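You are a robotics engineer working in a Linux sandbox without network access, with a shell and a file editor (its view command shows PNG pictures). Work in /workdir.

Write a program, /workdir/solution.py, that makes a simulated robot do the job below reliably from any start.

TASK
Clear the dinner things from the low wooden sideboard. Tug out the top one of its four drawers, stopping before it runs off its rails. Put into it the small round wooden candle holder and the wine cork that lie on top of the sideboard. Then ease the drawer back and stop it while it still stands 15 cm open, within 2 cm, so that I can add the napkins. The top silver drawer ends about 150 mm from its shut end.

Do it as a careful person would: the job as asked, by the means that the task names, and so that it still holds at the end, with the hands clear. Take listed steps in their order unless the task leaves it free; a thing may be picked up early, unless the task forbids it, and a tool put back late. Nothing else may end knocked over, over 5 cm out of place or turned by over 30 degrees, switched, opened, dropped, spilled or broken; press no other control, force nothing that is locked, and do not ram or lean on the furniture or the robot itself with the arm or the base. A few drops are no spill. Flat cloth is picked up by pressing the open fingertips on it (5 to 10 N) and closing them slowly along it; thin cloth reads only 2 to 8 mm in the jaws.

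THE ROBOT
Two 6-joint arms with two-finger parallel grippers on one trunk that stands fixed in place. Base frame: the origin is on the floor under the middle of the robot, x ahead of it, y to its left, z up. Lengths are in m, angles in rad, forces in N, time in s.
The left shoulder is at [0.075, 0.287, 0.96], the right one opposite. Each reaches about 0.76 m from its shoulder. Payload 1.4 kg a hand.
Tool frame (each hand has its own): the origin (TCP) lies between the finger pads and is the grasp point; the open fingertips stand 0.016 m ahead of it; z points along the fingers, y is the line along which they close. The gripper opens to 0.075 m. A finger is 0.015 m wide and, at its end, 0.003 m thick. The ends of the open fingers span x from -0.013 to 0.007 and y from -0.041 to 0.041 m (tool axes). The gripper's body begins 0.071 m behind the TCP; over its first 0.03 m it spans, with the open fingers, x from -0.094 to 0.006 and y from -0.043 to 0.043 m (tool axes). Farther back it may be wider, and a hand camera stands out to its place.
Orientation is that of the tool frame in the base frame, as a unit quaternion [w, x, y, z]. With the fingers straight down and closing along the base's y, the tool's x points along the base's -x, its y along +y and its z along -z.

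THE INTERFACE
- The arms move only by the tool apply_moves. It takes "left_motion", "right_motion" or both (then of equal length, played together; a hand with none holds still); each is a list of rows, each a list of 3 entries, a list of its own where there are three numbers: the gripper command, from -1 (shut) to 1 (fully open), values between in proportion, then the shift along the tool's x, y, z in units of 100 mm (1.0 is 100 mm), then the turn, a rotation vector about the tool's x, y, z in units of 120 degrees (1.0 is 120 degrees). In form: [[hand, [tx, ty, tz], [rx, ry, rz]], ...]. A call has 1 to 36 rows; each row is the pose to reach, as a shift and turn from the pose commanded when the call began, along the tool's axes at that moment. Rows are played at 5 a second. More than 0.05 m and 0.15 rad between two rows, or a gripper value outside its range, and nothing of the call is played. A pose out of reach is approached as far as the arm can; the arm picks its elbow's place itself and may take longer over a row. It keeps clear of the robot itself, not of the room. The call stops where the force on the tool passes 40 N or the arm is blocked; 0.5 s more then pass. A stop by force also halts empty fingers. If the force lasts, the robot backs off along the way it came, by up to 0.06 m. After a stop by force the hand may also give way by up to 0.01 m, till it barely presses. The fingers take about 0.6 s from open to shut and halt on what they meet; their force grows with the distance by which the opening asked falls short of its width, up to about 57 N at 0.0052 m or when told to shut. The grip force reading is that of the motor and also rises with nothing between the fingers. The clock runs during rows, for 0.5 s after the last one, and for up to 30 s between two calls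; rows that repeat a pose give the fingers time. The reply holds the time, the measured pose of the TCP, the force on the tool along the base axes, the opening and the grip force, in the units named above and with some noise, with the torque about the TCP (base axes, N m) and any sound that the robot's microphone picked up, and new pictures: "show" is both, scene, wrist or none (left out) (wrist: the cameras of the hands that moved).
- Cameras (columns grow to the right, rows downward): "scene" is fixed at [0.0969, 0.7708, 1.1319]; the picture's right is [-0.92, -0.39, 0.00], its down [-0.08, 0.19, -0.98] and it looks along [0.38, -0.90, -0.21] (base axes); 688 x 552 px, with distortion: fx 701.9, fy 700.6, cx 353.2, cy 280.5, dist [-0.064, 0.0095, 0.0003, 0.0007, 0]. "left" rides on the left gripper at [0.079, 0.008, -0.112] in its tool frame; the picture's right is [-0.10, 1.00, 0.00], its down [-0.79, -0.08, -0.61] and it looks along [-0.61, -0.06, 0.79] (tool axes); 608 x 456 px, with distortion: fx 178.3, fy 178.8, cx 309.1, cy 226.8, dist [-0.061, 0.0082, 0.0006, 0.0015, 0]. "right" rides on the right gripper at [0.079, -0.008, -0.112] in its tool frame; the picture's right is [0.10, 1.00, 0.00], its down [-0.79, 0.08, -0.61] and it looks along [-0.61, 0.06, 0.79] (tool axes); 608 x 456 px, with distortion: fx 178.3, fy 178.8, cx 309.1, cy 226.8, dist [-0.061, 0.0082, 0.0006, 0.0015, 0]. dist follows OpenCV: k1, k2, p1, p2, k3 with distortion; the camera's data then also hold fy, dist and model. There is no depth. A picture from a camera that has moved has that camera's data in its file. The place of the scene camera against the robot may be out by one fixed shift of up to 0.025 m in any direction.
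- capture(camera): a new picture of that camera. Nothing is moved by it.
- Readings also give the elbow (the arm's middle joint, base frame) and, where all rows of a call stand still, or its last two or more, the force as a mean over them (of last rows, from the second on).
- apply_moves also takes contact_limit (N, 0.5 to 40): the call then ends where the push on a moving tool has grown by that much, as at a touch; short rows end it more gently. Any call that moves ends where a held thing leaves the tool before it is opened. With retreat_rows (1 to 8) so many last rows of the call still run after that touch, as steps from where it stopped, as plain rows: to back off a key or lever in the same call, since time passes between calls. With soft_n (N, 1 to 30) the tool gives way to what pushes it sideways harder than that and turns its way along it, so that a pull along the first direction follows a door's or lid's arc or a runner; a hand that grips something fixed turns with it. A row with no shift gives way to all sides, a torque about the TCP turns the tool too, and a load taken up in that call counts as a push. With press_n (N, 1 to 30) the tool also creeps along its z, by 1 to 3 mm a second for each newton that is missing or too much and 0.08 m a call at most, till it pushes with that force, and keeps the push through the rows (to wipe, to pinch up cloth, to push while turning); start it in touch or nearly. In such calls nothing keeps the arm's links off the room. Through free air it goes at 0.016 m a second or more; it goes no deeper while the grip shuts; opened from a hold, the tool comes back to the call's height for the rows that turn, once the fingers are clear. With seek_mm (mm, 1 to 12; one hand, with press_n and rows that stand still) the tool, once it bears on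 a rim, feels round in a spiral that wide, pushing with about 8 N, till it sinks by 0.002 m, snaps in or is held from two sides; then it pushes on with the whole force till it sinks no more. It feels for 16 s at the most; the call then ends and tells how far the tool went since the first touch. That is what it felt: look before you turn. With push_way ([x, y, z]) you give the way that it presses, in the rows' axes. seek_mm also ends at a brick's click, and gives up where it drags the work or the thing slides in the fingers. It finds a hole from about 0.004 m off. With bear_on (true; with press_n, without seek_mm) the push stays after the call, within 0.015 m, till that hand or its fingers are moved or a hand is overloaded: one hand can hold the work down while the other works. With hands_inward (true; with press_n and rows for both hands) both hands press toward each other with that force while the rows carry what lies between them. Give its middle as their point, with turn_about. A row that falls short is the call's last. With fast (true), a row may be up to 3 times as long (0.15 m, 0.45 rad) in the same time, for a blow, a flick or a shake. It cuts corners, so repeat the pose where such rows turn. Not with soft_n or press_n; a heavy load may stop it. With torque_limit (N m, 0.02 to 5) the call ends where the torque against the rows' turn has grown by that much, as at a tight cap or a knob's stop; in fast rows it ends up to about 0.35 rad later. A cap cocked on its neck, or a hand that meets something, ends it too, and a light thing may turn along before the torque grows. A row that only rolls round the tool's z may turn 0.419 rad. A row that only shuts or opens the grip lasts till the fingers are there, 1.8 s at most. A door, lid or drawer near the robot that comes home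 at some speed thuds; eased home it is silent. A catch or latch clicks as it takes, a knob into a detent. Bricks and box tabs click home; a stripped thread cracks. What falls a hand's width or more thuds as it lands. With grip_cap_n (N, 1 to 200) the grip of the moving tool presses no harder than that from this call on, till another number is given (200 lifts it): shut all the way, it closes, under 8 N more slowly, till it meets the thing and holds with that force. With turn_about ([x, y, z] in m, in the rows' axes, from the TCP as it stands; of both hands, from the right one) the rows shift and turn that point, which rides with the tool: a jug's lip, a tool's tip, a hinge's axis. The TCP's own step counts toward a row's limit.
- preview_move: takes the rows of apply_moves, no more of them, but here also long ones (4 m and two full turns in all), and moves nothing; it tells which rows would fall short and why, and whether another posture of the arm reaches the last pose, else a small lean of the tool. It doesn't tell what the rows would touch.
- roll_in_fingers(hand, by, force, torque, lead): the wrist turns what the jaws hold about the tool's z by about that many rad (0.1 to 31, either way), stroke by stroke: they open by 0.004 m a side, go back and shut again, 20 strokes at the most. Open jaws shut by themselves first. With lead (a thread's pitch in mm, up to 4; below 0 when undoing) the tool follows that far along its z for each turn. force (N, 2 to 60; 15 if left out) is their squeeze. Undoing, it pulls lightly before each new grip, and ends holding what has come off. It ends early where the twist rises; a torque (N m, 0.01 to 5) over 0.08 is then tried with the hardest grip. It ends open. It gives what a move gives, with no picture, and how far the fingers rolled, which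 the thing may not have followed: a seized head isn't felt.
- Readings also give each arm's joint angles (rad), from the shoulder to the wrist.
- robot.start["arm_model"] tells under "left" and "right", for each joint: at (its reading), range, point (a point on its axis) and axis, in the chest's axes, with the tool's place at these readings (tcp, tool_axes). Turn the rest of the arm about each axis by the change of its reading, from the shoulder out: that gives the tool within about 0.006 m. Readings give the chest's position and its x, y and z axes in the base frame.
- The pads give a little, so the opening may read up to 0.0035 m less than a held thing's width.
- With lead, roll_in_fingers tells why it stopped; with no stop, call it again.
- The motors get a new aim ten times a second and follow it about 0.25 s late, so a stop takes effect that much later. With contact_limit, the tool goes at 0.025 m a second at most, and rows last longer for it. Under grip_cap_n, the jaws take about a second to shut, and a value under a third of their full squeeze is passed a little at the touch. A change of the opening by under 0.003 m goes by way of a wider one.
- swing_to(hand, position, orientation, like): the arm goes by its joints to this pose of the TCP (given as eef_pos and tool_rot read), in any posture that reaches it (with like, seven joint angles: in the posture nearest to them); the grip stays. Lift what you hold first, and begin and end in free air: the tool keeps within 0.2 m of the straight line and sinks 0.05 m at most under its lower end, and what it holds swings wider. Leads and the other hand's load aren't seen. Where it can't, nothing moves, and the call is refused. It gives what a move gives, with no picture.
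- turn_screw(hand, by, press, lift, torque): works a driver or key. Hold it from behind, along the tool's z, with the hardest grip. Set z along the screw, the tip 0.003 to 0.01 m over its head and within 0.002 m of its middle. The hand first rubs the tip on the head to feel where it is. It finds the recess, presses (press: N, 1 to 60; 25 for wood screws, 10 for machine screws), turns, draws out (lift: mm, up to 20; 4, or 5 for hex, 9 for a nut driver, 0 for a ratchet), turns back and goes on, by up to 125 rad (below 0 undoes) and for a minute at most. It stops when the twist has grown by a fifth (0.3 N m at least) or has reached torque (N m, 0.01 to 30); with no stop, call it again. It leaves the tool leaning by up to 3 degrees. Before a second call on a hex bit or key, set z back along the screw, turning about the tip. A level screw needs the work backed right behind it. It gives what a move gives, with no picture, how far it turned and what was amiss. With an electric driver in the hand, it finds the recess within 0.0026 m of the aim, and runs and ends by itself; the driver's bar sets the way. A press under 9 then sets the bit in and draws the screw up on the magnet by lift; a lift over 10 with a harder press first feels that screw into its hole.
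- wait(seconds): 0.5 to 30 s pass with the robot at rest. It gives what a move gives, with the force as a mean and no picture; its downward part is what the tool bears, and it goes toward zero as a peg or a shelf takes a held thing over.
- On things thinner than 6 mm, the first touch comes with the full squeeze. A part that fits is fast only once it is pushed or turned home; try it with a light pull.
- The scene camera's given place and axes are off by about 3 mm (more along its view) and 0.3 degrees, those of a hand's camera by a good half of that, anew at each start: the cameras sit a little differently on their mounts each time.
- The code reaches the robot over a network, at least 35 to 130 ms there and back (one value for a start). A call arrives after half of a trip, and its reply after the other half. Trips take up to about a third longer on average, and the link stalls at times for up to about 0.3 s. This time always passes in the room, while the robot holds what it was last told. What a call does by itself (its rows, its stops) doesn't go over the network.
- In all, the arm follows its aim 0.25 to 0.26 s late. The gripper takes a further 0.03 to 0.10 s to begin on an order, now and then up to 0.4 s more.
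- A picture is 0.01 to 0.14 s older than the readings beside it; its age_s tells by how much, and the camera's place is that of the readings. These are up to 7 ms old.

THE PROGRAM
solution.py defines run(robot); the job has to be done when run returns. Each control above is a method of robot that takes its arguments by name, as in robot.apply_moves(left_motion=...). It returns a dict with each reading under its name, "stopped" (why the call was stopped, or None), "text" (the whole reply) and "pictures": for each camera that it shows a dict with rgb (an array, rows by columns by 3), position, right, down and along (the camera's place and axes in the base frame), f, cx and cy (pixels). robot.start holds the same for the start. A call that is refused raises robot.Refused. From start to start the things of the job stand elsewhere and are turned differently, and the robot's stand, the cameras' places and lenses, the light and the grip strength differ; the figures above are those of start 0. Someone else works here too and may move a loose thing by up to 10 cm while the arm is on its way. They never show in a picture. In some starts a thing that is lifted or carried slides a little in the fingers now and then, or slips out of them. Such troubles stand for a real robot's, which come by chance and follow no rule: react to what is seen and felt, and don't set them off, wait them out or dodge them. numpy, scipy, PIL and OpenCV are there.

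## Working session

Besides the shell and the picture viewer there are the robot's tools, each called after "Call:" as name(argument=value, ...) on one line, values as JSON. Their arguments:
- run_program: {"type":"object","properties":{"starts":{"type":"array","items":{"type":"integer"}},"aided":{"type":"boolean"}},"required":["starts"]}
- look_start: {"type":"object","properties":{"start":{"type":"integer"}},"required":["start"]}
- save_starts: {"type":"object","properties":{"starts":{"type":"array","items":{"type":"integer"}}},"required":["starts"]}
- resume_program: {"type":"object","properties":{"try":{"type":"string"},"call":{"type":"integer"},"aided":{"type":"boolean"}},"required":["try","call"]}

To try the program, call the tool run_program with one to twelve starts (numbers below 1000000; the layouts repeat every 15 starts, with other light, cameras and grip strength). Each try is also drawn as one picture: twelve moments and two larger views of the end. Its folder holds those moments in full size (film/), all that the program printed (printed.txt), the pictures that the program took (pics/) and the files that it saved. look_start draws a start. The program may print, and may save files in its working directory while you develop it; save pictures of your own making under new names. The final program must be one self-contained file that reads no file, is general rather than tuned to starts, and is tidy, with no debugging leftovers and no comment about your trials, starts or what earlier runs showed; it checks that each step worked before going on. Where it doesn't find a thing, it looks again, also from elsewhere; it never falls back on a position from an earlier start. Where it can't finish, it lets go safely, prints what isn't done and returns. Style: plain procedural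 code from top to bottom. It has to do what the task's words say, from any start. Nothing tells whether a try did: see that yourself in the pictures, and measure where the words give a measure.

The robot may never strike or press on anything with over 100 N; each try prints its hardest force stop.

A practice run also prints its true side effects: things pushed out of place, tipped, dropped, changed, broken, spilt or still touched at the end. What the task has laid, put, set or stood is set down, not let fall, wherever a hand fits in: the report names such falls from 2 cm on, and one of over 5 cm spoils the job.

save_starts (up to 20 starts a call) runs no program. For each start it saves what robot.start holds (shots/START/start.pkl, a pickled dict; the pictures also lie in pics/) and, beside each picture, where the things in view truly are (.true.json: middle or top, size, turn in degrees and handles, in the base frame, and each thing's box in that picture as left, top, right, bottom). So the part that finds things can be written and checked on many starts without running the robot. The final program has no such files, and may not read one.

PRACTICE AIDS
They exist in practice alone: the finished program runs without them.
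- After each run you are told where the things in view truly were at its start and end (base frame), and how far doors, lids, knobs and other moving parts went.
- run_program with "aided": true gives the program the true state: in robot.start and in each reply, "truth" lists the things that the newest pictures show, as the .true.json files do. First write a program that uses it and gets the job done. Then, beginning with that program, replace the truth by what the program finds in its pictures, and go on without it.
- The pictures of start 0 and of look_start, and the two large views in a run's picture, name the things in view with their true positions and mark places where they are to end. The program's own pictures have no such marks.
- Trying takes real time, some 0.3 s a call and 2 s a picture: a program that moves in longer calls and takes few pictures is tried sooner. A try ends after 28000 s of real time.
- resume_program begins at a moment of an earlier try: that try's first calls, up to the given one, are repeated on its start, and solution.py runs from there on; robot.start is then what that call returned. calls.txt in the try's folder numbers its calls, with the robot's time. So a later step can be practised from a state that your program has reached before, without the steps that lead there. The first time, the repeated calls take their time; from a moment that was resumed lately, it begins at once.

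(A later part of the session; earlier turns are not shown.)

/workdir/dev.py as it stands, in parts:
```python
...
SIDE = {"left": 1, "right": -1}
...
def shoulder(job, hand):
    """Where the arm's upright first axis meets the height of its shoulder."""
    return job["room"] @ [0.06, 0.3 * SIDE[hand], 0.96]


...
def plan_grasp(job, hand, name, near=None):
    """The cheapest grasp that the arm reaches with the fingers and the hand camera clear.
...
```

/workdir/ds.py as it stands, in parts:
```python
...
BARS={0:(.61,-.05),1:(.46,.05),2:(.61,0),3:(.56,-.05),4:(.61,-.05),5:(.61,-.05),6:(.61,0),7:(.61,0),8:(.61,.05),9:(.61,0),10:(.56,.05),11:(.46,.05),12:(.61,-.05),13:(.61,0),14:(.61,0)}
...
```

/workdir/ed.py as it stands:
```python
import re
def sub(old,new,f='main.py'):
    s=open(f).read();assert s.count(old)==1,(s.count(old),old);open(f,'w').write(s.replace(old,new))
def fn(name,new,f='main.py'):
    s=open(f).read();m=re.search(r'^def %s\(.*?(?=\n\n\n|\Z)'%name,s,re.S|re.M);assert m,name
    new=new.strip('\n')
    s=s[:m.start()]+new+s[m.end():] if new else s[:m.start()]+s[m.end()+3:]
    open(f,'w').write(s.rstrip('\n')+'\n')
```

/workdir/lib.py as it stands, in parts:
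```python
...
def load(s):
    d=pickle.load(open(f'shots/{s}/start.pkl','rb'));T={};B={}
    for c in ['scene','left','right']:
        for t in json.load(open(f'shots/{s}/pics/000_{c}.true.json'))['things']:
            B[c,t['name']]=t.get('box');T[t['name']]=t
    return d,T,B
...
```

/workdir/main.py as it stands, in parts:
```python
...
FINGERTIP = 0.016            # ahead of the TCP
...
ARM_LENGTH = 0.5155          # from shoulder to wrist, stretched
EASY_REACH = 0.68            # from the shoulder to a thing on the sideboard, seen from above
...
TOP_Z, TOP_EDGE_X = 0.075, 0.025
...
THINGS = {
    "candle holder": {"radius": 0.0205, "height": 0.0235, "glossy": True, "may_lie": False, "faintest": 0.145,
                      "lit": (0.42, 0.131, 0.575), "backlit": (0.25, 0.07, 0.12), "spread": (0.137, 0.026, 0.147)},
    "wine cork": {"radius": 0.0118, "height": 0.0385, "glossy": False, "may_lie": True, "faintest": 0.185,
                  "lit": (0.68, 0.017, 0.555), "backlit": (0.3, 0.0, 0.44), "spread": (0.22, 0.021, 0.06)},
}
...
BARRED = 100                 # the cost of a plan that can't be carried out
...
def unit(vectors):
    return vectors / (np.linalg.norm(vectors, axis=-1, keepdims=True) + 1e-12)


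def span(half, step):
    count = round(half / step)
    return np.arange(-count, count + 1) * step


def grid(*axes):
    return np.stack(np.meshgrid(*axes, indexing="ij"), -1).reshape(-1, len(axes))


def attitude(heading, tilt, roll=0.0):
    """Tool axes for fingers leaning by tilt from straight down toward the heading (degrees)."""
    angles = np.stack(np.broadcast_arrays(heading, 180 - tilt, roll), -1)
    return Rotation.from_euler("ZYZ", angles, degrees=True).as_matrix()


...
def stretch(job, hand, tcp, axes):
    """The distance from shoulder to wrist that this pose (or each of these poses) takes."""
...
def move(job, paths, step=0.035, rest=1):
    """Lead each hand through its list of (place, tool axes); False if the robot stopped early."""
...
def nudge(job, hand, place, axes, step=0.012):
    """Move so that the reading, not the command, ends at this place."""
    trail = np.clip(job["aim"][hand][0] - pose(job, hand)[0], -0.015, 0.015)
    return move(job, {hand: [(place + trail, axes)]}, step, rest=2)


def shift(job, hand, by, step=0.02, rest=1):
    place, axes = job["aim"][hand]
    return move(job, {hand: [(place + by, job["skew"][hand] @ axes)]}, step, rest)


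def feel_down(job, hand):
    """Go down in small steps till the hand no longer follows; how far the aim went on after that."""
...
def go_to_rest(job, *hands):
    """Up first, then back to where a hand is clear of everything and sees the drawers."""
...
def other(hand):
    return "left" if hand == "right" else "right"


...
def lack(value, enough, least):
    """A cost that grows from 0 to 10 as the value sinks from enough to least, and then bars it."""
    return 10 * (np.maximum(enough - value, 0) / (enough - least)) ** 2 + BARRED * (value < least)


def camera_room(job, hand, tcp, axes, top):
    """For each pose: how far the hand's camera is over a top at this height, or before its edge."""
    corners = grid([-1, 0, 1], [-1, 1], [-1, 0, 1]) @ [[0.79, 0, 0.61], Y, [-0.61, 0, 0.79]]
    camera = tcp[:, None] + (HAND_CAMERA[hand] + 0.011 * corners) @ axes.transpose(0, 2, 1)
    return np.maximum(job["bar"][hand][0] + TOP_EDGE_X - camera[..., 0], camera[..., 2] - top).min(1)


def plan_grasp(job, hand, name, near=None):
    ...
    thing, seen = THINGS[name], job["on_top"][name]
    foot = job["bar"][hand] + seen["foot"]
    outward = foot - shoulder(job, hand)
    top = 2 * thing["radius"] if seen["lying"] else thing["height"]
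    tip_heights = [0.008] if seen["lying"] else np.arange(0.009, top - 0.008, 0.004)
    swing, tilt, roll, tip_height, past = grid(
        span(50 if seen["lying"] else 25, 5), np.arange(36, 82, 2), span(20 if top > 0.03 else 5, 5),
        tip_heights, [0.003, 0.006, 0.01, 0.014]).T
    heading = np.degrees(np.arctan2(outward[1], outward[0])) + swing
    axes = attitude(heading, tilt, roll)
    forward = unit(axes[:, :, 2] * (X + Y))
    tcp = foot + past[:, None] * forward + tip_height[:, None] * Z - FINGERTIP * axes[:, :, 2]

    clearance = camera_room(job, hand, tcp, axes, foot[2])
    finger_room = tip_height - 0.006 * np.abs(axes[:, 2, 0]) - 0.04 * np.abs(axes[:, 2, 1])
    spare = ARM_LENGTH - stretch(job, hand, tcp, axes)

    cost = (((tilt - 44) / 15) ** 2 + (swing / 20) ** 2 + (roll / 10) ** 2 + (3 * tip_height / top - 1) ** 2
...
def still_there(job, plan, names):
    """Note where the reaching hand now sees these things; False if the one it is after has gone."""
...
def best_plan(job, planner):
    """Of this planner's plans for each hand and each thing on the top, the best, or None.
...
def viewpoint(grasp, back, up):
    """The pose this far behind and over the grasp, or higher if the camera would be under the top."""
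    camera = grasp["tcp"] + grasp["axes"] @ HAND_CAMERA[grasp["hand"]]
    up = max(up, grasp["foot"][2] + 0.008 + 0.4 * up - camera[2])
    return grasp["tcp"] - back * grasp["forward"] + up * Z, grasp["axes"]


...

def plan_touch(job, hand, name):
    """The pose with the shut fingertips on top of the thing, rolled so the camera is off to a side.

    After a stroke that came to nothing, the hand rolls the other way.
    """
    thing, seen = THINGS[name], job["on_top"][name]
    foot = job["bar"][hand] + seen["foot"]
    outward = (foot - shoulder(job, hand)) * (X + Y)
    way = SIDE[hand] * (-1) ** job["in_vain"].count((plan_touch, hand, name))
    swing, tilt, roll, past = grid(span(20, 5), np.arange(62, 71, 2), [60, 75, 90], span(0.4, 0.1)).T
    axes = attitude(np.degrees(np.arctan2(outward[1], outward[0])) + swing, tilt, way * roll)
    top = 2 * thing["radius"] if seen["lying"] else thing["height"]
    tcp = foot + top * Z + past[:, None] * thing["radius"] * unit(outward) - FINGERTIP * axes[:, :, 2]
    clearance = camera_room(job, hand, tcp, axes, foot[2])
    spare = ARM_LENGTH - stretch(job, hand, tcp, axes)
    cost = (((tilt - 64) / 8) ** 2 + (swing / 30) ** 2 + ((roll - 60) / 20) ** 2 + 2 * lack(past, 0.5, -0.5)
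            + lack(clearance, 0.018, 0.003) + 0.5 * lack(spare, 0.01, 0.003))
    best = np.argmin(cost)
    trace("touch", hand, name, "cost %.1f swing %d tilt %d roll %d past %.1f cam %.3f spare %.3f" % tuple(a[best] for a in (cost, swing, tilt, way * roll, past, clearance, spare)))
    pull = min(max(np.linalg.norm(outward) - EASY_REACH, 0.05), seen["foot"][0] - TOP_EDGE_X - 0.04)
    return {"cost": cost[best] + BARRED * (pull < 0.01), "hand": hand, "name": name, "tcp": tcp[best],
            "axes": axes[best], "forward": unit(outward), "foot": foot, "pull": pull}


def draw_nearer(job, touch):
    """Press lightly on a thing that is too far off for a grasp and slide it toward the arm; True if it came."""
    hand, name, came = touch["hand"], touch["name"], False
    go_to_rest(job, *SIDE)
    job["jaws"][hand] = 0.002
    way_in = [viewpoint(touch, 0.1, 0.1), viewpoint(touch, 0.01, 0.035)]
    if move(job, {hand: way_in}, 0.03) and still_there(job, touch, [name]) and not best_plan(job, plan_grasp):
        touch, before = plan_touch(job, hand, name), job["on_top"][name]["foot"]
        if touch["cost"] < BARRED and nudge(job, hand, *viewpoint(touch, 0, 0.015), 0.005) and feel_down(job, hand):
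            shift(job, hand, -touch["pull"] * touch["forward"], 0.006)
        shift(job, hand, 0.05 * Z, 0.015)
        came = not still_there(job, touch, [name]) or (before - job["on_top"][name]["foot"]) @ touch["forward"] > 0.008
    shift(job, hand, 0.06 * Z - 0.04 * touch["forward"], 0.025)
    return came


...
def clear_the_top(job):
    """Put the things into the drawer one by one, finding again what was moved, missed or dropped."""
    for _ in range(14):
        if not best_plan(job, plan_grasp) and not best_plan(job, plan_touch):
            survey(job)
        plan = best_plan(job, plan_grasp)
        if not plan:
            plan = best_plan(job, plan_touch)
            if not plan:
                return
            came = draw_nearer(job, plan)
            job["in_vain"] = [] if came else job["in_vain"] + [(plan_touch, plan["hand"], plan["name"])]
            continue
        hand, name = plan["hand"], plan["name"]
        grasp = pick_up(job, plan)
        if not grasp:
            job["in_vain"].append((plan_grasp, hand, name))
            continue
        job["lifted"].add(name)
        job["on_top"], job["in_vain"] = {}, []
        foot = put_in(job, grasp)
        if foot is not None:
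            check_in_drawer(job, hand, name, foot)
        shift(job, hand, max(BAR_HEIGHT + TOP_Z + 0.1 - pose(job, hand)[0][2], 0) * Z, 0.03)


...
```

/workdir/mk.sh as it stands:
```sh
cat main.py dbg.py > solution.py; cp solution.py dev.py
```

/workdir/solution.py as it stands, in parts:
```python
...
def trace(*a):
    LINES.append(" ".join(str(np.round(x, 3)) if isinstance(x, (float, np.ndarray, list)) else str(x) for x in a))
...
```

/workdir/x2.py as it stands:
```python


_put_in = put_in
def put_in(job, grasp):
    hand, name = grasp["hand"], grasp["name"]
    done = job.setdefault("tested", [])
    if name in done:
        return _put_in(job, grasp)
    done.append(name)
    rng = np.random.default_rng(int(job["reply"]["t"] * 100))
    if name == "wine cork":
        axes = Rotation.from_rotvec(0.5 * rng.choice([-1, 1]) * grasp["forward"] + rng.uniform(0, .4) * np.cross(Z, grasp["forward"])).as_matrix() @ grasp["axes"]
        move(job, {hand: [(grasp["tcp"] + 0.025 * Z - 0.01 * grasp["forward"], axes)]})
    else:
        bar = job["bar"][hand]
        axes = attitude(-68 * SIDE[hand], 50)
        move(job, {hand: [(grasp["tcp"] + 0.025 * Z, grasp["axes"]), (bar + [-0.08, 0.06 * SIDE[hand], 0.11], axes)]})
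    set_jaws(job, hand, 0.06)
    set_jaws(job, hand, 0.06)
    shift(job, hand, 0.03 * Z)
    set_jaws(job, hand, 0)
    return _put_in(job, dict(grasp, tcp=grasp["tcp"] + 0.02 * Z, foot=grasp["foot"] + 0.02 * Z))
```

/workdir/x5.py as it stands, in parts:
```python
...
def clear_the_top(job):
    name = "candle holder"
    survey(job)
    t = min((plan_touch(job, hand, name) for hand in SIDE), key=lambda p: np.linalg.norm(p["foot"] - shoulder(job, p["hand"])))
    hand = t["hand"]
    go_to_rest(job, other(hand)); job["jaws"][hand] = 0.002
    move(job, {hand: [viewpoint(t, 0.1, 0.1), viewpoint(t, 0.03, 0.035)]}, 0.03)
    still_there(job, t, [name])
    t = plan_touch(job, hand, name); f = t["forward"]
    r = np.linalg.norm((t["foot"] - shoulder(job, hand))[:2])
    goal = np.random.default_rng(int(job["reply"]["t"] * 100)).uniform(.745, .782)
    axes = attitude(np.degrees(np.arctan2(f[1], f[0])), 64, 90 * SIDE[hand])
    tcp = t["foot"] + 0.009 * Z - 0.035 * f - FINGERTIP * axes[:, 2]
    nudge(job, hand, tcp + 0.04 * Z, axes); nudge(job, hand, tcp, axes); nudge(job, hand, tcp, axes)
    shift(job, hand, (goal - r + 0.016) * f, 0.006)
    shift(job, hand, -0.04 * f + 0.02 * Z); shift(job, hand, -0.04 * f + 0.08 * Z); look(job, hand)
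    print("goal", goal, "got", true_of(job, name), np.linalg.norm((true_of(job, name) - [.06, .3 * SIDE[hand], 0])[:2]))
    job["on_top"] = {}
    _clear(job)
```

```bash
cd /workdir && cat > t31.py <<'E'
from ds import *
import json
rng=np.random.default_rng(0);res=[]
for k in range(15):
    f=sorted(glob.glob(f'shots/{k}/pics/*scene*.true.json'))[0]
    T=json.load(open(f));T=T if isinstance(T,list) else T['things']
    c=np.array([t for t in T if t['name']=='candle holder'][0]['centre']);bar=np.r_[BARS[k],.75]
    for a in np.arange(0,360,10):
        p=c+rng.uniform(.055,.1)*np.array([np.cos(np.radians(a)),np.sin(np.radians(a)),0]);p[2]=.826
        if p[0]<bar[0]+.045: continue
        job=dict(room=np.eye(3),skew={h:np.eye(3) for h in SIDE},bar={h:bar for h in SIDE},in_vain=[])
        job['on_top']={'candle holder':dict(foot=p-bar,lying=False)}
        g=min(plan_grasp(job,h,'candle holder')['cost'] for h in SIDE)
        res.append((g,min(np.linalg.norm((p-shoulder(job,h))[:2]) for h in SIDE)))
res=np.array(res);far=res[res[:,0]>=100,1]
print(len(res),'not graspable',len(far)/len(res),'marginal',((res[:,0]>20)&(res[:,0]<100)).mean())
for r in(.72,.73,.74,.75,.76,.77,.78,.79):print(r,((far>r).sum()/len(res)).round(3))
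E
python t31.py
```

```text
440 not graspable 0.19772727272727272 marginal 0.03636363636363636
0.72 0.193
0.73 0.175
0.74 0.148
0.75 0.114
0.76 0.077
0.77 0.043
0.78 0.023
0.79 0.005
```

```bash
cd /workdir && python - <<'E'
from ed import *
fn('plan_touch','''
def plan_touch(job, hand, name):
    """The pose with the shut fingertips on top of the thing, rolled so the camera is off to a side.

    Pressed short of its middle, the thing tips rather than slides. After a stroke that came to nothing,
    the hand rolls the other way.
    """
    thing, seen = THINGS[name], job["on_top"][name]
    foot = job["bar"][hand] + seen["foot"]
    outward = (foot - shoulder(job, hand)) * (X + Y)
    way = SIDE[hand] * (-1) ** job["in_vain"].count((plan_touch, hand, name))
    swing, tilt, roll, past = grid(span(20, 5), np.arange(62, 73, 2), [60, 75, 90], 0.2 + span(0.4, 0.1)).T
    axes = attitude(heading_of(outward) + swing, tilt, way * roll)
    top = 2 * thing["radius"] if seen["lying"] else thing["height"]
    tcp = foot + top * Z + past[:, None] * thing["radius"] * unit(outward) - FINGERTIP * axes[:, :, 2]
    clearance = camera_room(job, hand, tcp, axes, foot[2])
    spare = ARM_LENGTH - stretch(job, hand, tcp, axes)
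    pull = min(max(np.linalg.norm(outward) - EASY_REACH, 0.05), seen["foot"][0] - TOP_EDGE_X - 0.04)
    cost = (((tilt - 64) / 6) ** 2 + (swing / 30) ** 2 + ((roll - 75) / 20) ** 2 + 2 * lack(past, 0.7, -0.3)
            + lack(clearance, 0.018, 0.003) + 0.5 * lack(spare, 0.01, 0.003) + BARRED * (pull < 0.01))
    best = np.argmin(cost)
    trace("touch", hand, name, "cost %.1f swing %d tilt %d roll %d past %.1f cam %.3f spare %.3f" % tuple(a[best] for a in (cost, swing, tilt, way * roll, past, clearance, spare)))
    return {"cost": cost[best], "hand": hand, "name": name, "tcp": tcp[best], "axes": axes[best],
            "forward": unit(outward), "foot": foot, "pull": pull}
''')
fn('draw_nearer','''
def stroke(job, touch):
    """Press the fingertips lightly on the thing, draw them toward the arm, and lift them off."""
    hand = touch["hand"]
    over = move(job, {hand: [viewpoint(touch, 0.02, 0.03)]}) and nudge(job, hand, *viewpoint(touch, 0, 0.015), 0.005)
    if over and feel_down(job, hand):
        shift(job, hand, -touch["pull"] * touch["forward"], 0.006)
    shift(job, hand, 0.05 * Z, 0.015)


def draw_nearer(job, touch):
    """Slide a thing that is too far off for a grasp toward the arm; True if it came nearer."""
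    hand, name, came = touch["hand"], touch["name"], False
    go_to_rest(job, other(hand))
    job["jaws"][hand] = 0.002
    unrolled = dict(touch, axes=attitude(heading_of(touch["forward"]), 55))
    clear, lookout = viewpoint(unrolled, 0.12, 0.08), viewpoint(unrolled, 0.07, 0.025)
    if move(job, {hand: [clear, lookout]}) and still_there(job, touch, [name]) and not best_plan(job, plan_grasp):
        touch, before = plan_touch(job, hand, name), job["on_top"][name]["foot"]
        if touch["cost"] < BARRED:
            stroke(job, touch)
            move(job, {hand: [clear, lookout]})
            came = (not still_there(job, touch, [name])
                    or (before - job["on_top"][name]["foot"]) @ touch["forward"] > 0.006)
    move(job, {hand: [clear]})
    return came
''')
sub("heading = np.degrees(np.arctan2(outward[1], outward[0])) + swing\n    axes = attitude(heading, tilt, roll)","axes = attitude(heading_of(outward) + swing, tilt, roll)")
sub('''def attitude(heading''','''def heading_of(vector):
    return np.degrees(np.arctan2(vector[1], vector[0]))


def attitude(heading''')
sub("for _ in range(14):","for _ in range(18):")
E
sed -i 's/uniform(.745, .782)/uniform(.74, .775)/; s/int(job\["reply"\]\["t"\] \* 100)/int(job["reply"]["pictures"][hand]["rgb"].sum())/' x5.py; sh mk.sh; cat x5.py >> solution.py; awk 'length>120' main.py | grep -v trace
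```

```text
(no output)
```

Call:
run_program(starts=[90,124,84,134,135,139,140,141], aided=true)

```text
start 90: the program ran to its end; ended at 231 s after 137 calls; force stops 0; side effects: none; picture: runs/020_start90/film.png
truly, at the start (base frame, m): top silver drawer middle [0.786, -0.05, 0.707], slid to 0.0 (shut 0.0, open 0.31); candle holder middle [0.735, -0.165, 0.838], turned -88.0 degrees; wine cork middle [0.66, -0.002, 0.845], turned -127.0 degrees
truly, at the end (base frame, m): top silver drawer middle [0.64, -0.05, 0.707], slid to 0.1457 (shut 0.0, open 0.31); candle holder middle [0.644, -0.118, 0.705], turned -31.0 degrees; top silver drawer compartment top [0.697, -0.05, 0.692], turned 0.0 degrees; wine cork middle [0.631, -0.06, 0.712], turned -85.0 degrees
truly, parts that move: top silver drawer slides from 0 (shut) to 310 (open) mm: 0 at the start, 0 to 255.9 on the way, 145.7 at the end; third silver drawer slides from 0 (shut) to 310 (open) mm: 0 at the start, 0 to 0 on the way, 0 at the end; second silver drawer slides from 0 (shut) to 310 (open) mm: 0 at the start, 0 to 0 on the way, 0 at the end
goal 0.7704855880305986 got [ 0.807 -0.139  0.838] 0.764153126015984
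The top drawer stands 146 mm open.
The candle holder is in the drawer.
The wine cork is in the drawer.

start 124: the program ran to its end; ended at 230 s after 142 calls; force stops 0; side effects: none; picture: runs/020_start124/film.png
truly, at the start (base frame, m): top silver drawer middle [0.786, -0.05, 0.707], slid to 0.0 (shut 0.0, open 0.31); candle holder middle [0.705, -0.108, 0.838], turned -167.0 degrees; wine cork middle [0.694, 0.119, 0.845], turned -173.0 degrees
truly, at the end (base frame, m): top silver drawer middle [0.641, -0.05, 0.707], slid to 0.145 (shut 0.0, open 0.31); candle holder middle [0.64, -0.122, 0.706], turned -126.0 degrees; top silver drawer compartment top [0.698, -0.05, 0.692], turned 0.0 degrees; wine cork middle [0.624, -0.061, 0.712], turned 134.0 degrees
truly, parts that move: top silver drawer slides from 0 (shut) to 310 (open) mm: 0 at the start, 0 to 256.7 on the way, 145 at the end; third silver drawer slides from 0 (shut) to 310 (open) mm: 0 at the start, 0 to 0 on the way, 0 at the end; second silver drawer slides from 0 (shut) to 310 (open) mm: 0 at the start, 0 to 0 on the way, 0 at the end
goal 0.7442627656797762 got [ 0.769 -0.091  0.838] 0.7391630402015513
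The top drawer stands 141 mm open.
The candle holder is in the drawer.
The wine cork is in the drawer.

start 84: the program ran to its end; ended at 187 s after 119 calls; force stops 0; side effects: none; picture: runs/020_start84/film.png
truly, at the start (base frame, m): top silver drawer middle [0.786, 0.0, 0.707], slid to 0.0 (shut 0.0, open 0.31); candle holder middle [0.704, -0.045, 0.838], turned -175.0 degrees; wine cork middle [0.735, 0.122, 0.845], turned 0.0 degrees
truly, at the end (base frame, m): top silver drawer middle [0.636, 0.0, 0.707], slid to 0.1498 (shut 0.0, open 0.31); candle holder middle [0.634, -0.075, 0.706], turned -110.0 degrees; top silver drawer compartment top [0.693, 0.0, 0.692], turned 0.0 degrees; wine cork middle [0.627, -0.007, 0.712], turned -54.0 degrees
truly, parts that move: top silver drawer slides from 0 (shut) to 310 (open) mm: 0 at the start, 0 to 256 on the way, 149.8 at the end; third silver drawer slides from 0 (shut) to 310 (open) mm: 0 at the start, 0 to 0 on the way, 0 at the end; second silver drawer slides from 0 (shut) to 310 (open) mm: 0 at the start, 0 to 0 on the way, 0 at the end
goal 0.7408509789968366 got [ 0.749 -0.026  0.838] 0.7414829735064724
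The top drawer stands 148 mm open.
The candle holder is in the drawer.
The wine cork is in the drawer.

start 134: the program ran to its end; ended at 229 s after 134 calls; force stops 0; side effects: none; picture: runs/020_start134/film.png
truly, at the start (base frame, m): top silver drawer middle [0.786, 0.0, 0.707], slid to 0.0 (shut 0.0, open 0.31); candle holder middle [0.696, -0.204, 0.838], turned 61.0 degrees; wine cork middle [0.715, 0.131, 0.845], turned 75.0 degrees
truly, at the end (base frame, m): top silver drawer middle [0.636, 0.0, 0.707], slid to 0.1501 (shut 0.0, open 0.31); candle holder middle [0.633, -0.067, 0.705], turned 106.0 degrees; top silver drawer compartment top [0.693, 0.0, 0.692], turned 0.0 degrees; wine cork middle [0.624, -0.008, 0.712], turned 21.0 degrees
truly, parts that move: top silver drawer slides from 0 (shut) to 310 (open) mm: 0 at the start, 0 to 258.3 on the way, 150.1 at the end; third silver drawer slides from 0 (shut) to 310 (open) mm: 0 at the start, 0 to 0 on the way, 0 at the end; second silver drawer slides from 0 (shut) to 310 (open) mm: 0 at the start, 0 to 0 on the way, 0 at the end; monday lid turns from 0 (shut) to 120 (open) degrees: -0 at the start, -0 to -0 on the way, -0 at the end
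goal 0.7503893039670247 got [ 0.803 -0.19   0.838] 0.7510985288229501
The top drawer stands 150 mm open.
The candle holder is in the drawer.
The wine cork is in the drawer.

start 135: the program ran to its end; ended at 253 s after 157 calls; force stops 0; side effects: none; picture: runs/020_start135/film.png
truly, at the start (base frame, m): top silver drawer middle [0.786, -0.05, 0.707], slid to 0.0 (shut 0.0, open 0.31); candle holder middle [0.735, -0.165, 0.838], turned -88.0 degrees; wine cork middle [0.66, -0.002, 0.845], turned -127.0 degrees
truly, at the end (base frame, m): top silver drawer middle [0.638, -0.05, 0.707], slid to 0.1472 (shut 0.0, open 0.31); candle holder middle [0.64, -0.116, 0.705], turned -26.0 degrees; top silver drawer compartment top [0.696, -0.05, 0.692], turned 0.0 degrees; wine cork middle [0.625, -0.061, 0.712], turned -167.0 degrees
truly, parts that move: top silver drawer slides from 0 (shut) to 310 (open) mm: 0 at the start, 0 to 256.2 on the way, 147.2 at the end; third silver drawer slides from 0 (shut) to 310 (open) mm: 0 at the start, 0 to 0 on the way, 0 at the end; second silver drawer slides from 0 (shut) to 310 (open) mm: 0 at the start, 0 to 0 on the way, 0 at the end
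goal 0.7429658561487992 got [ 0.781 -0.155  0.838] 0.7354359251491595
The top drawer stands 145 mm open.
The candle holder is in the drawer.
The wine cork is in the drawer.

start 139: the program ran to its end; ended at 212 s after 135 calls; force stops 0; side effects: none; picture: runs/020_start139/film.png
truly, at the start (base frame, m): top silver drawer middle [0.786, -0.05, 0.707], slid to 0.0 (shut 0.0, open 0.31); candle holder middle [0.705, -0.108, 0.838], turned -167.0 degrees; wine cork middle [0.694, 0.119, 0.845], turned -173.0 degrees
truly, at the end (base frame, m): top silver drawer middle [0.639, -0.05, 0.707], slid to 0.1464 (shut 0.0, open 0.31); candle holder middle [0.651, -0.116, 0.705], turned -112.0 degrees; top silver drawer compartment top [0.697, -0.05, 0.692], turned 0.0 degrees; wine cork middle [0.624, -0.06, 0.712], turned 134.0 degrees
truly, parts that move: top silver drawer slides from 0 (shut) to 310 (open) mm: 0 at the start, 0 to 255.4 on the way, 146.4 at the end; third silver drawer slides from 0 (shut) to 310 (open) mm: 0 at the start, 0 to 0 on the way, 0 at the end; second silver drawer slides from 0 (shut) to 310 (open) mm: 0 at the start, 0 to 0 on the way, 0 at the end
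goal 0.7436433609768385 got [ 0.788 -0.171  0.838] 0.739340922714278
The top drawer stands 143 mm open.
The candle holder is in the drawer.
The wine cork is in the drawer.

start 140: the program ran to its end; ended at 220 s after 134 calls; force stops 0; side effects: none; picture: runs/020_start140/film.png
truly, at the start (base frame, m): top silver drawer middle [0.786, -0.05, 0.707], slid to 0.0 (shut 0.0, open 0.31); candle holder middle [0.711, -0.156, 0.838], turned -105.0 degrees; wine cork middle [0.718, -0.046, 0.845], turned -64.0 degrees
truly, at the end (base frame, m): top silver drawer middle [0.638, -0.05, 0.707], slid to 0.1476 (shut 0.0, open 0.31); candle holder middle [0.639, -0.125, 0.706], turned -52.0 degrees; top silver drawer compartment top [0.695, -0.05, 0.692], turned 0.0 degrees; wine cork middle [0.626, -0.063, 0.712], turned -16.0 degrees
truly, parts that move: top silver drawer slides from 0 (shut) to 310 (open) mm: 0 at the start, 0 to 258.4 on the way, 147.6 at the end; third silver drawer slides from 0 (shut) to 310 (open) mm: 0 at the start, 0 to 0 on the way, 0 at the end; second silver drawer slides from 0 (shut) to 310 (open) mm: 0 at the start, 0 to 0 on the way, 0 at the end
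goal 0.7521707598929964 got [ 0.79  -0.137  0.838] 0.7479766039121811
The top drawer stands 146 mm open.
The candle holder is in the drawer.
The wine cork is in the drawer.

start 141: the program ran to its end; ended at 185 s after 117 calls; force stops 0; side effects: none; picture: runs/020_start141/film.png
truly, at the start (base frame, m): top silver drawer middle [0.786, 0.0, 0.707], slid to 0.0 (shut 0.0, open 0.31); candle holder middle [0.721, 0.013, 0.838], turned 35.0 degrees; wine cork middle [0.71, 0.14, 0.845], turned -160.0 degrees
truly, at the end (base frame, m): top silver drawer middle [0.637, 0.0, 0.707], slid to 0.1483 (shut 0.0, open 0.31); candle holder middle [0.649, 0.038, 0.706], turned 90.0 degrees; top silver drawer compartment top [0.695, 0.0, 0.692], turned 0.0 degrees; wine cork middle [0.631, -0.069, 0.712], turned 145.0 degrees
truly, parts that move: top silver drawer slides from 0 (shut) to 310 (open) mm: 0 at the start, 0 to 257.2 on the way, 148.3 at the end; third silver drawer slides from 0 (shut) to 310 (open) mm: 0 at the start, 0 to 0 on the way, 0 at the end; second silver drawer slides from 0 (shut) to 310 (open) mm: 0 at the start, 0 to 0 on the way, 0 at the end
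goal 0.7407225879247118 got [ 0.742 -0.085  0.838] 0.7831660104984127
The top drawer stands 147 mm open.
The candle holder is in the drawer.
The wine cork is in the drawer.
```

```bash
cd /workdir && cat > t32.py <<'E'
import glob,re,sys
for d in sorted(glob.glob(sys.argv[1])):
    L=[l for l in open(d+'/log.txt').read().split('\n') if not l.startswith(('plan','look'))]
    print('==',d)
    idx=[i for i,l in enumerate(L) if l.startswith('touch') and L[i-1].startswith('seen close') and L[i+1].startswith('  ')][int(sys.argv[2]):]
    for i in idx:
        j=i+1
        while not L[j].startswith('seen'): j+=1
        print(L[i-1][11:100]);print(' ',L[i][6:]);print(L[j-4][:60],L[j-3][10:60])
        print(L[j][11:100]);print()
E
python t32.py 'runs/020*' 1; grep -c '!!' runs/020*/log.txt
```

```text
== runs/020_start124
right candle holder 2.666 [ 0.774 -0.094  0.816]  true [ 0.769 -0.091  0.838] 0
  right candle holder cost 0.4 swing 10 tilt 66 roll -75 past 0.6 cam 0.051 spare 0.010
   151.7 r [ 0.775 -0.097  0.846] lag [ 4  1 17] F [-8.1 -2.  [ 0.722 -0.112  0.844] lag [10  2 16] F [ 5.9  1.
right candle holder 1.838 [ 0.735 -0.106  0.817]  true [ 0.729 -0.103  0.838] 0

== runs/020_start134
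right candle holder 2.925 [ 0.802 -0.189  0.827]  true [ 0.803 -0.19   0.838] 0
  right candle holder cost 0.7 swing 5 tilt 68 roll -75 past 0.6 cam 0.047 spare 0.009
   147.3 r [ 0.802 -0.19   0.862] lag [ 3 -1 20] F [-11.9  -  [ 0.739 -0.2    0.861] lag [ 9  0 19] F [6.2 1.2 
right candle holder 2.356 [ 0.746 -0.199  0.827]  true [ 0.744 -0.2    0.838] 0

== runs/020_start135
right candle holder 2.58 [ 0.782 -0.161  0.821]  true [ 0.781 -0.155  0.838] 0
  right candle holder cost 0.2 swing 0 tilt 64 roll -75 past 0.6 cam 0.055 spare 0.010
   138.5 r [ 0.785 -0.16   0.857] lag [ 4 -2 19] F [-8.3 -1.  [ 0.729 -0.173  0.833] lag [ 2 -4 -6] F [ 6.   0.
right candle holder 2.509 [ 0.776 -0.162  0.82 ]  true [ 0.776 -0.158  0.838] 0

right candle holder 2.367 [ 0.777 -0.163  0.82 ]  true [ 0.776 -0.158  0.838] 0
  right candle holder cost 0.2 swing 0 tilt 64 roll -75 past 0.6 cam 0.055 spare 0.016
   161.8 r [ 0.776 -0.164  0.857] lag [ 3 -3 18] F [-3.2 -1.  [ 0.725 -0.174  0.833] lag [ 1 -4 -7] F [ 3.7  0.
right candle holder 2.49 [ 0.76  -0.164  0.821]  true [ 0.761 -0.159  0.838] 0

== runs/020_start139
right candle holder 1.949 [ 0.79  -0.175  0.817]  true [ 0.788 -0.171  0.838] 0
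  right candle holder cost 0.4 swing 10 tilt 66 roll -75 past 0.6 cam 0.051 spare 0.010
   138.0 r [ 0.791 -0.177  0.847] lag [ 2  0 16] F [-3.6 -0.  [ 0.738 -0.186  0.845] lag [ 8  1 15] F [8.  0.9 
right candle holder 1.744 [ 0.752 -0.183  0.816]  true [ 0.745 -0.18   0.838] 0

== runs/020_start140
right candle holder 2.506 [ 0.792 -0.137  0.823]  true [ 0.79  -0.137  0.838] 0
  right candle holder cost 1.0 swing 15 tilt 68 roll -75 past 0.6 cam 0.047 spare 0.009
   144.6 r [ 0.795 -0.14   0.855] lag [ 3  2 14] F [-7.4 -2.  [ 0.732 -0.153  0.854] lag [ 8  4 13] F [11.1  2.
right candle holder 2.063 [ 0.735 -0.151  0.823]  true [ 0.73  -0.152  0.838] 0

== runs/020_start141
== runs/020_start84
== runs/020_start90
right candle holder 2.629 [ 0.809 -0.143  0.823]  true [ 0.807 -0.139  0.838] 0
  right candle holder cost 4.7 swing 10 tilt 72 roll -90 past 0.4 cam 0.059 spare 0.008
   151.0 r [ 0.806 -0.147  0.852] lag [ 2  2 15] F [-12.3  -  [ 0.728 -0.165  0.852] lag [ 7  2 15] F [ 8.   3.
right candle holder 1.692 [ 0.738 -0.16   0.823]  true [ 0.733 -0.157  0.838] 0

runs/020_start124/log.txt:0
runs/020_start134/log.txt:0
runs/020_start135/log.txt:0
runs/020_start139/log.txt:0
runs/020_start140/log.txt:0
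runs/020_start141/log.txt:0
runs/020_start84/log.txt:0
runs/020_start90/log.txt:0
```

```bash
cd /workdir && cp main.py main_v5.py && sh mk.sh; cat x2.py >> solution.py
```

```text
(no output)
```

Call:
run_program(starts=[137,142,147,138,144,143], aided=true)

```text
start 137: the program ran to its end; ended at 209 s after 122 calls; force stops 0; side effects: candle holder was dropped, not set down; candle holder was let fall 14 cm into its place; picture: runs/021_start137/film.png
truly, at the start (base frame, m): top silver drawer middle [0.786, 0.0, 0.707], slid to 0.0 (shut 0.0, open 0.31); candle holder middle [0.668, -0.071, 0.838], turned 23.0 degrees; wine cork middle [0.753, 0.069, 0.845], turned 88.0 degrees
truly, at the end (base frame, m): top silver drawer middle [0.639, 0.0, 0.707], slid to 0.1466 (shut 0.0, open 0.31); candle holder middle [0.634, -0.068, 0.705], turned 76.0 degrees; top silver drawer compartment top [0.696, 0.0, 0.692], turned 0.0 degrees; wine cork middle [0.641, 0.086, 0.704], turned -102.0 degrees
truly, parts that move: top silver drawer slides from 0 (shut) to 310 (open) mm: 0 at the start, 0 to 255.3 on the way, 146.6 at the end; third silver drawer slides from 0 (shut) to 310 (open) mm: 0 at the start, 0 to 0 on the way, 0 at the end; second silver drawer slides from 0 (shut) to 310 (open) mm: 0 at the start, 0 to 0 on the way, 0 at the end
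The top drawer stands 143 mm open.
The candle holder is in the drawer.
The wine cork is in the drawer.

start 142: the program ran to its end; ended at 200 s after 119 calls; force stops 0; side effects: candle holder was dropped, not set down; candle holder was let fall 14 cm into its place; picture: runs/021_start142/film.png
truly, at the start (base frame, m): top silver drawer middle [0.786, 0.0, 0.707], slid to 0.0 (shut 0.0, open 0.31); candle holder middle [0.673, 0.019, 0.838], turned 73.0 degrees; wine cork middle [0.748, -0.041, 0.845], turned -26.0 degrees
truly, at the end (base frame, m): top silver drawer middle [0.637, 0.0, 0.707], slid to 0.1484 (shut 0.0, open 0.31); candle holder middle [0.634, 0.037, 0.706], turned 31.0 degrees; top silver drawer compartment top [0.695, 0.0, 0.692], turned 0.0 degrees; wine cork middle [0.642, -0.069, 0.712], turned 22.0 degrees
truly, parts that move: top silver drawer slides from 0 (shut) to 310 (open) mm: 0 at the start, 0 to 258 on the way, 148.4 at the end; third silver drawer slides from 0 (shut) to 310 (open) mm: 0 at the start, 0 to 0 on the way, 0 at the end; second silver drawer slides from 0 (shut) to 310 (open) mm: 0 at the start, 0 to 0 on the way, 0 at the end
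The top drawer stands 146 mm open.
The candle holder is in the drawer.
The wine cork is in the drawer.

start 147: the program ran to its end; ended at 207 s after 122 calls; force stops 0; side effects: candle holder was dropped, not set down; candle holder was let fall 14 cm into its place; picture: runs/021_start147/film.png
truly, at the start (base frame, m): top silver drawer middle [0.786, -0.05, 0.707], slid to 0.0 (shut 0.0, open 0.31); candle holder middle [0.718, -0.074, 0.838], turned 107.0 degrees; wine cork middle [0.754, 0.013, 0.845], turned 108.0 degrees
truly, at the end (base frame, m): top silver drawer middle [0.641, -0.05, 0.707], slid to 0.1447 (shut 0.0, open 0.31); candle holder middle [0.642, -0.107, 0.706], turned 157.0 degrees; top silver drawer compartment top [0.698, -0.05, 0.692], turned 0.0 degrees; wine cork middle [0.635, -0.016, 0.712], turned 64.0 degrees
truly, parts that move: top silver drawer slides from 0 (shut) to 310 (open) mm: 0 at the start, 0 to 253.7 on the way, 144.7 at the end; third silver drawer slides from 0 (shut) to 310 (open) mm: 0 at the start, 0 to 0 on the way, 0 at the end; second silver drawer slides from 0 (shut) to 310 (open) mm: 0 at the start, 0 to 0 on the way, 0 at the end
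The top drawer stands 143 mm open.
The candle holder is in the drawer.
The wine cork is in the drawer.

start 138: the program ran to its end; ended at 205 s after 119 calls; force stops 0; side effects: candle holder was dropped, not set down; candle holder was let fall 15 cm into its place; picture: runs/021_start138/film.png
truly, at the start (base frame, m): top silver drawer middle [0.736, -0.05, 0.707], slid to 0.0 (shut 0.0, open 0.31); candle holder middle [0.723, -0.162, 0.838], turned 93.0 degrees; wine cork middle [0.72, -0.047, 0.845], turned -117.0 degrees
truly, at the end (base frame, m): top silver drawer middle [0.589, -0.05, 0.707], slid to 0.1463 (shut 0.0, open 0.31); candle holder middle [0.584, -0.115, 0.705], turned 149.0 degrees; top silver drawer compartment top [0.647, -0.05, 0.692], turned 0.0 degrees; wine cork middle [0.591, 0.034, 0.706], turned -37.0 degrees
truly, parts that move: top silver drawer slides from 0 (shut) to 310 (open) mm: 0 at the start, 0 to 255.3 on the way, 146.3 at the end; third silver drawer slides from 0 (shut) to 310 (open) mm: 0 at the start, 0 to 0 on the way, 0 at the end; second silver drawer slides from 0 (shut) to 310 (open) mm: 0 at the start, 0 to 0 on the way, 0 at the end
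The top drawer stands 146 mm open.
The candle holder is in the drawer.
The wine cork is in the drawer.

start 144: the program ran to its end; ended at 201 s after 118 calls; force stops 0; side effects: candle holder was dropped, not set down; candle holder was let fall 14 cm into its place; picture: runs/021_start144/film.png
truly, at the start (base frame, m): top silver drawer middle [0.786, 0.0, 0.707], slid to 0.0 (shut 0.0, open 0.31); candle holder middle [0.704, -0.045, 0.838], turned -175.0 degrees; wine cork middle [0.735, 0.122, 0.845], turned 0.0 degrees
truly, at the end (base frame, m): top silver drawer middle [0.639, 0.0, 0.707], slid to 0.1466 (shut 0.0, open 0.31); candle holder middle [0.571, -0.07, 0.713], turned -5.0 degrees; top silver drawer compartment top [0.696, 0.0, 0.692], turned 0.0 degrees; wine cork middle [0.629, -0.009, 0.712], turned -56.0 degrees
truly, parts that move: top silver drawer slides from 0 (shut) to 310 (open) mm: 0 at the start, 0 to 255.9 on the way, 146.6 at the end; third silver drawer slides from 0 (shut) to 310 (open) mm: 0 at the start, 0 to 0 on the way, 0 at the end; second silver drawer slides from 0 (shut) to 310 (open) mm: 0 at the start, 0 to 0 on the way, 0 at the end
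The top drawer stands 146 mm open.
The candle holder is in the drawer.
The wine cork is in the drawer.

start 143: the program ran to its end; ended at 208 s after 118 calls; force stops 0; side effects: candle holder was dropped, not set down; candle holder was let fall 14 cm into its place; picture: runs/021_start143/film.png
truly, at the start (base frame, m): top silver drawer middle [0.786, 0.05, 0.707], slid to 0.0 (shut 0.0, open 0.31); candle holder middle [0.745, -0.118, 0.838], turned 164.0 degrees; wine cork middle [0.734, 0.215, 0.845], turned -84.0 degrees
truly, at the end (base frame, m): top silver drawer middle [0.637, 0.05, 0.707], slid to 0.1484 (shut 0.0, open 0.31); candle holder middle [0.63, -0.03, 0.706], turned -138.0 degrees; top silver drawer compartment top [0.695, 0.05, 0.692], turned 0.0 degrees; wine cork middle [0.633, 0.039, 0.712], turned -164.0 degrees
truly, parts that move: top silver drawer slides from 0 (shut) to 310 (open) mm: 0 at the start, 0 to 257.1 on the way, 148.4 at the end; third silver drawer slides from 0 (shut) to 310 (open) mm: 0 at the start, 0 to 0 on the way, 0 at the end; second silver drawer slides from 0 (shut) to 310 (open) mm: 0 at the start, 0 to 0 on the way, 0 at the end
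The top drawer stands 148 mm open.
The candle holder is in the drawer.
The wine cork is in the drawer.
```

```bash
cd /workdir && sh mk.sh; tail -3 solution.py
```

```text
    finally:
        open("log.txt", "w").write("\n".join(LINES) + "\n")
        pickle.dump(LOG, open("log.pkl", "wb"))
```

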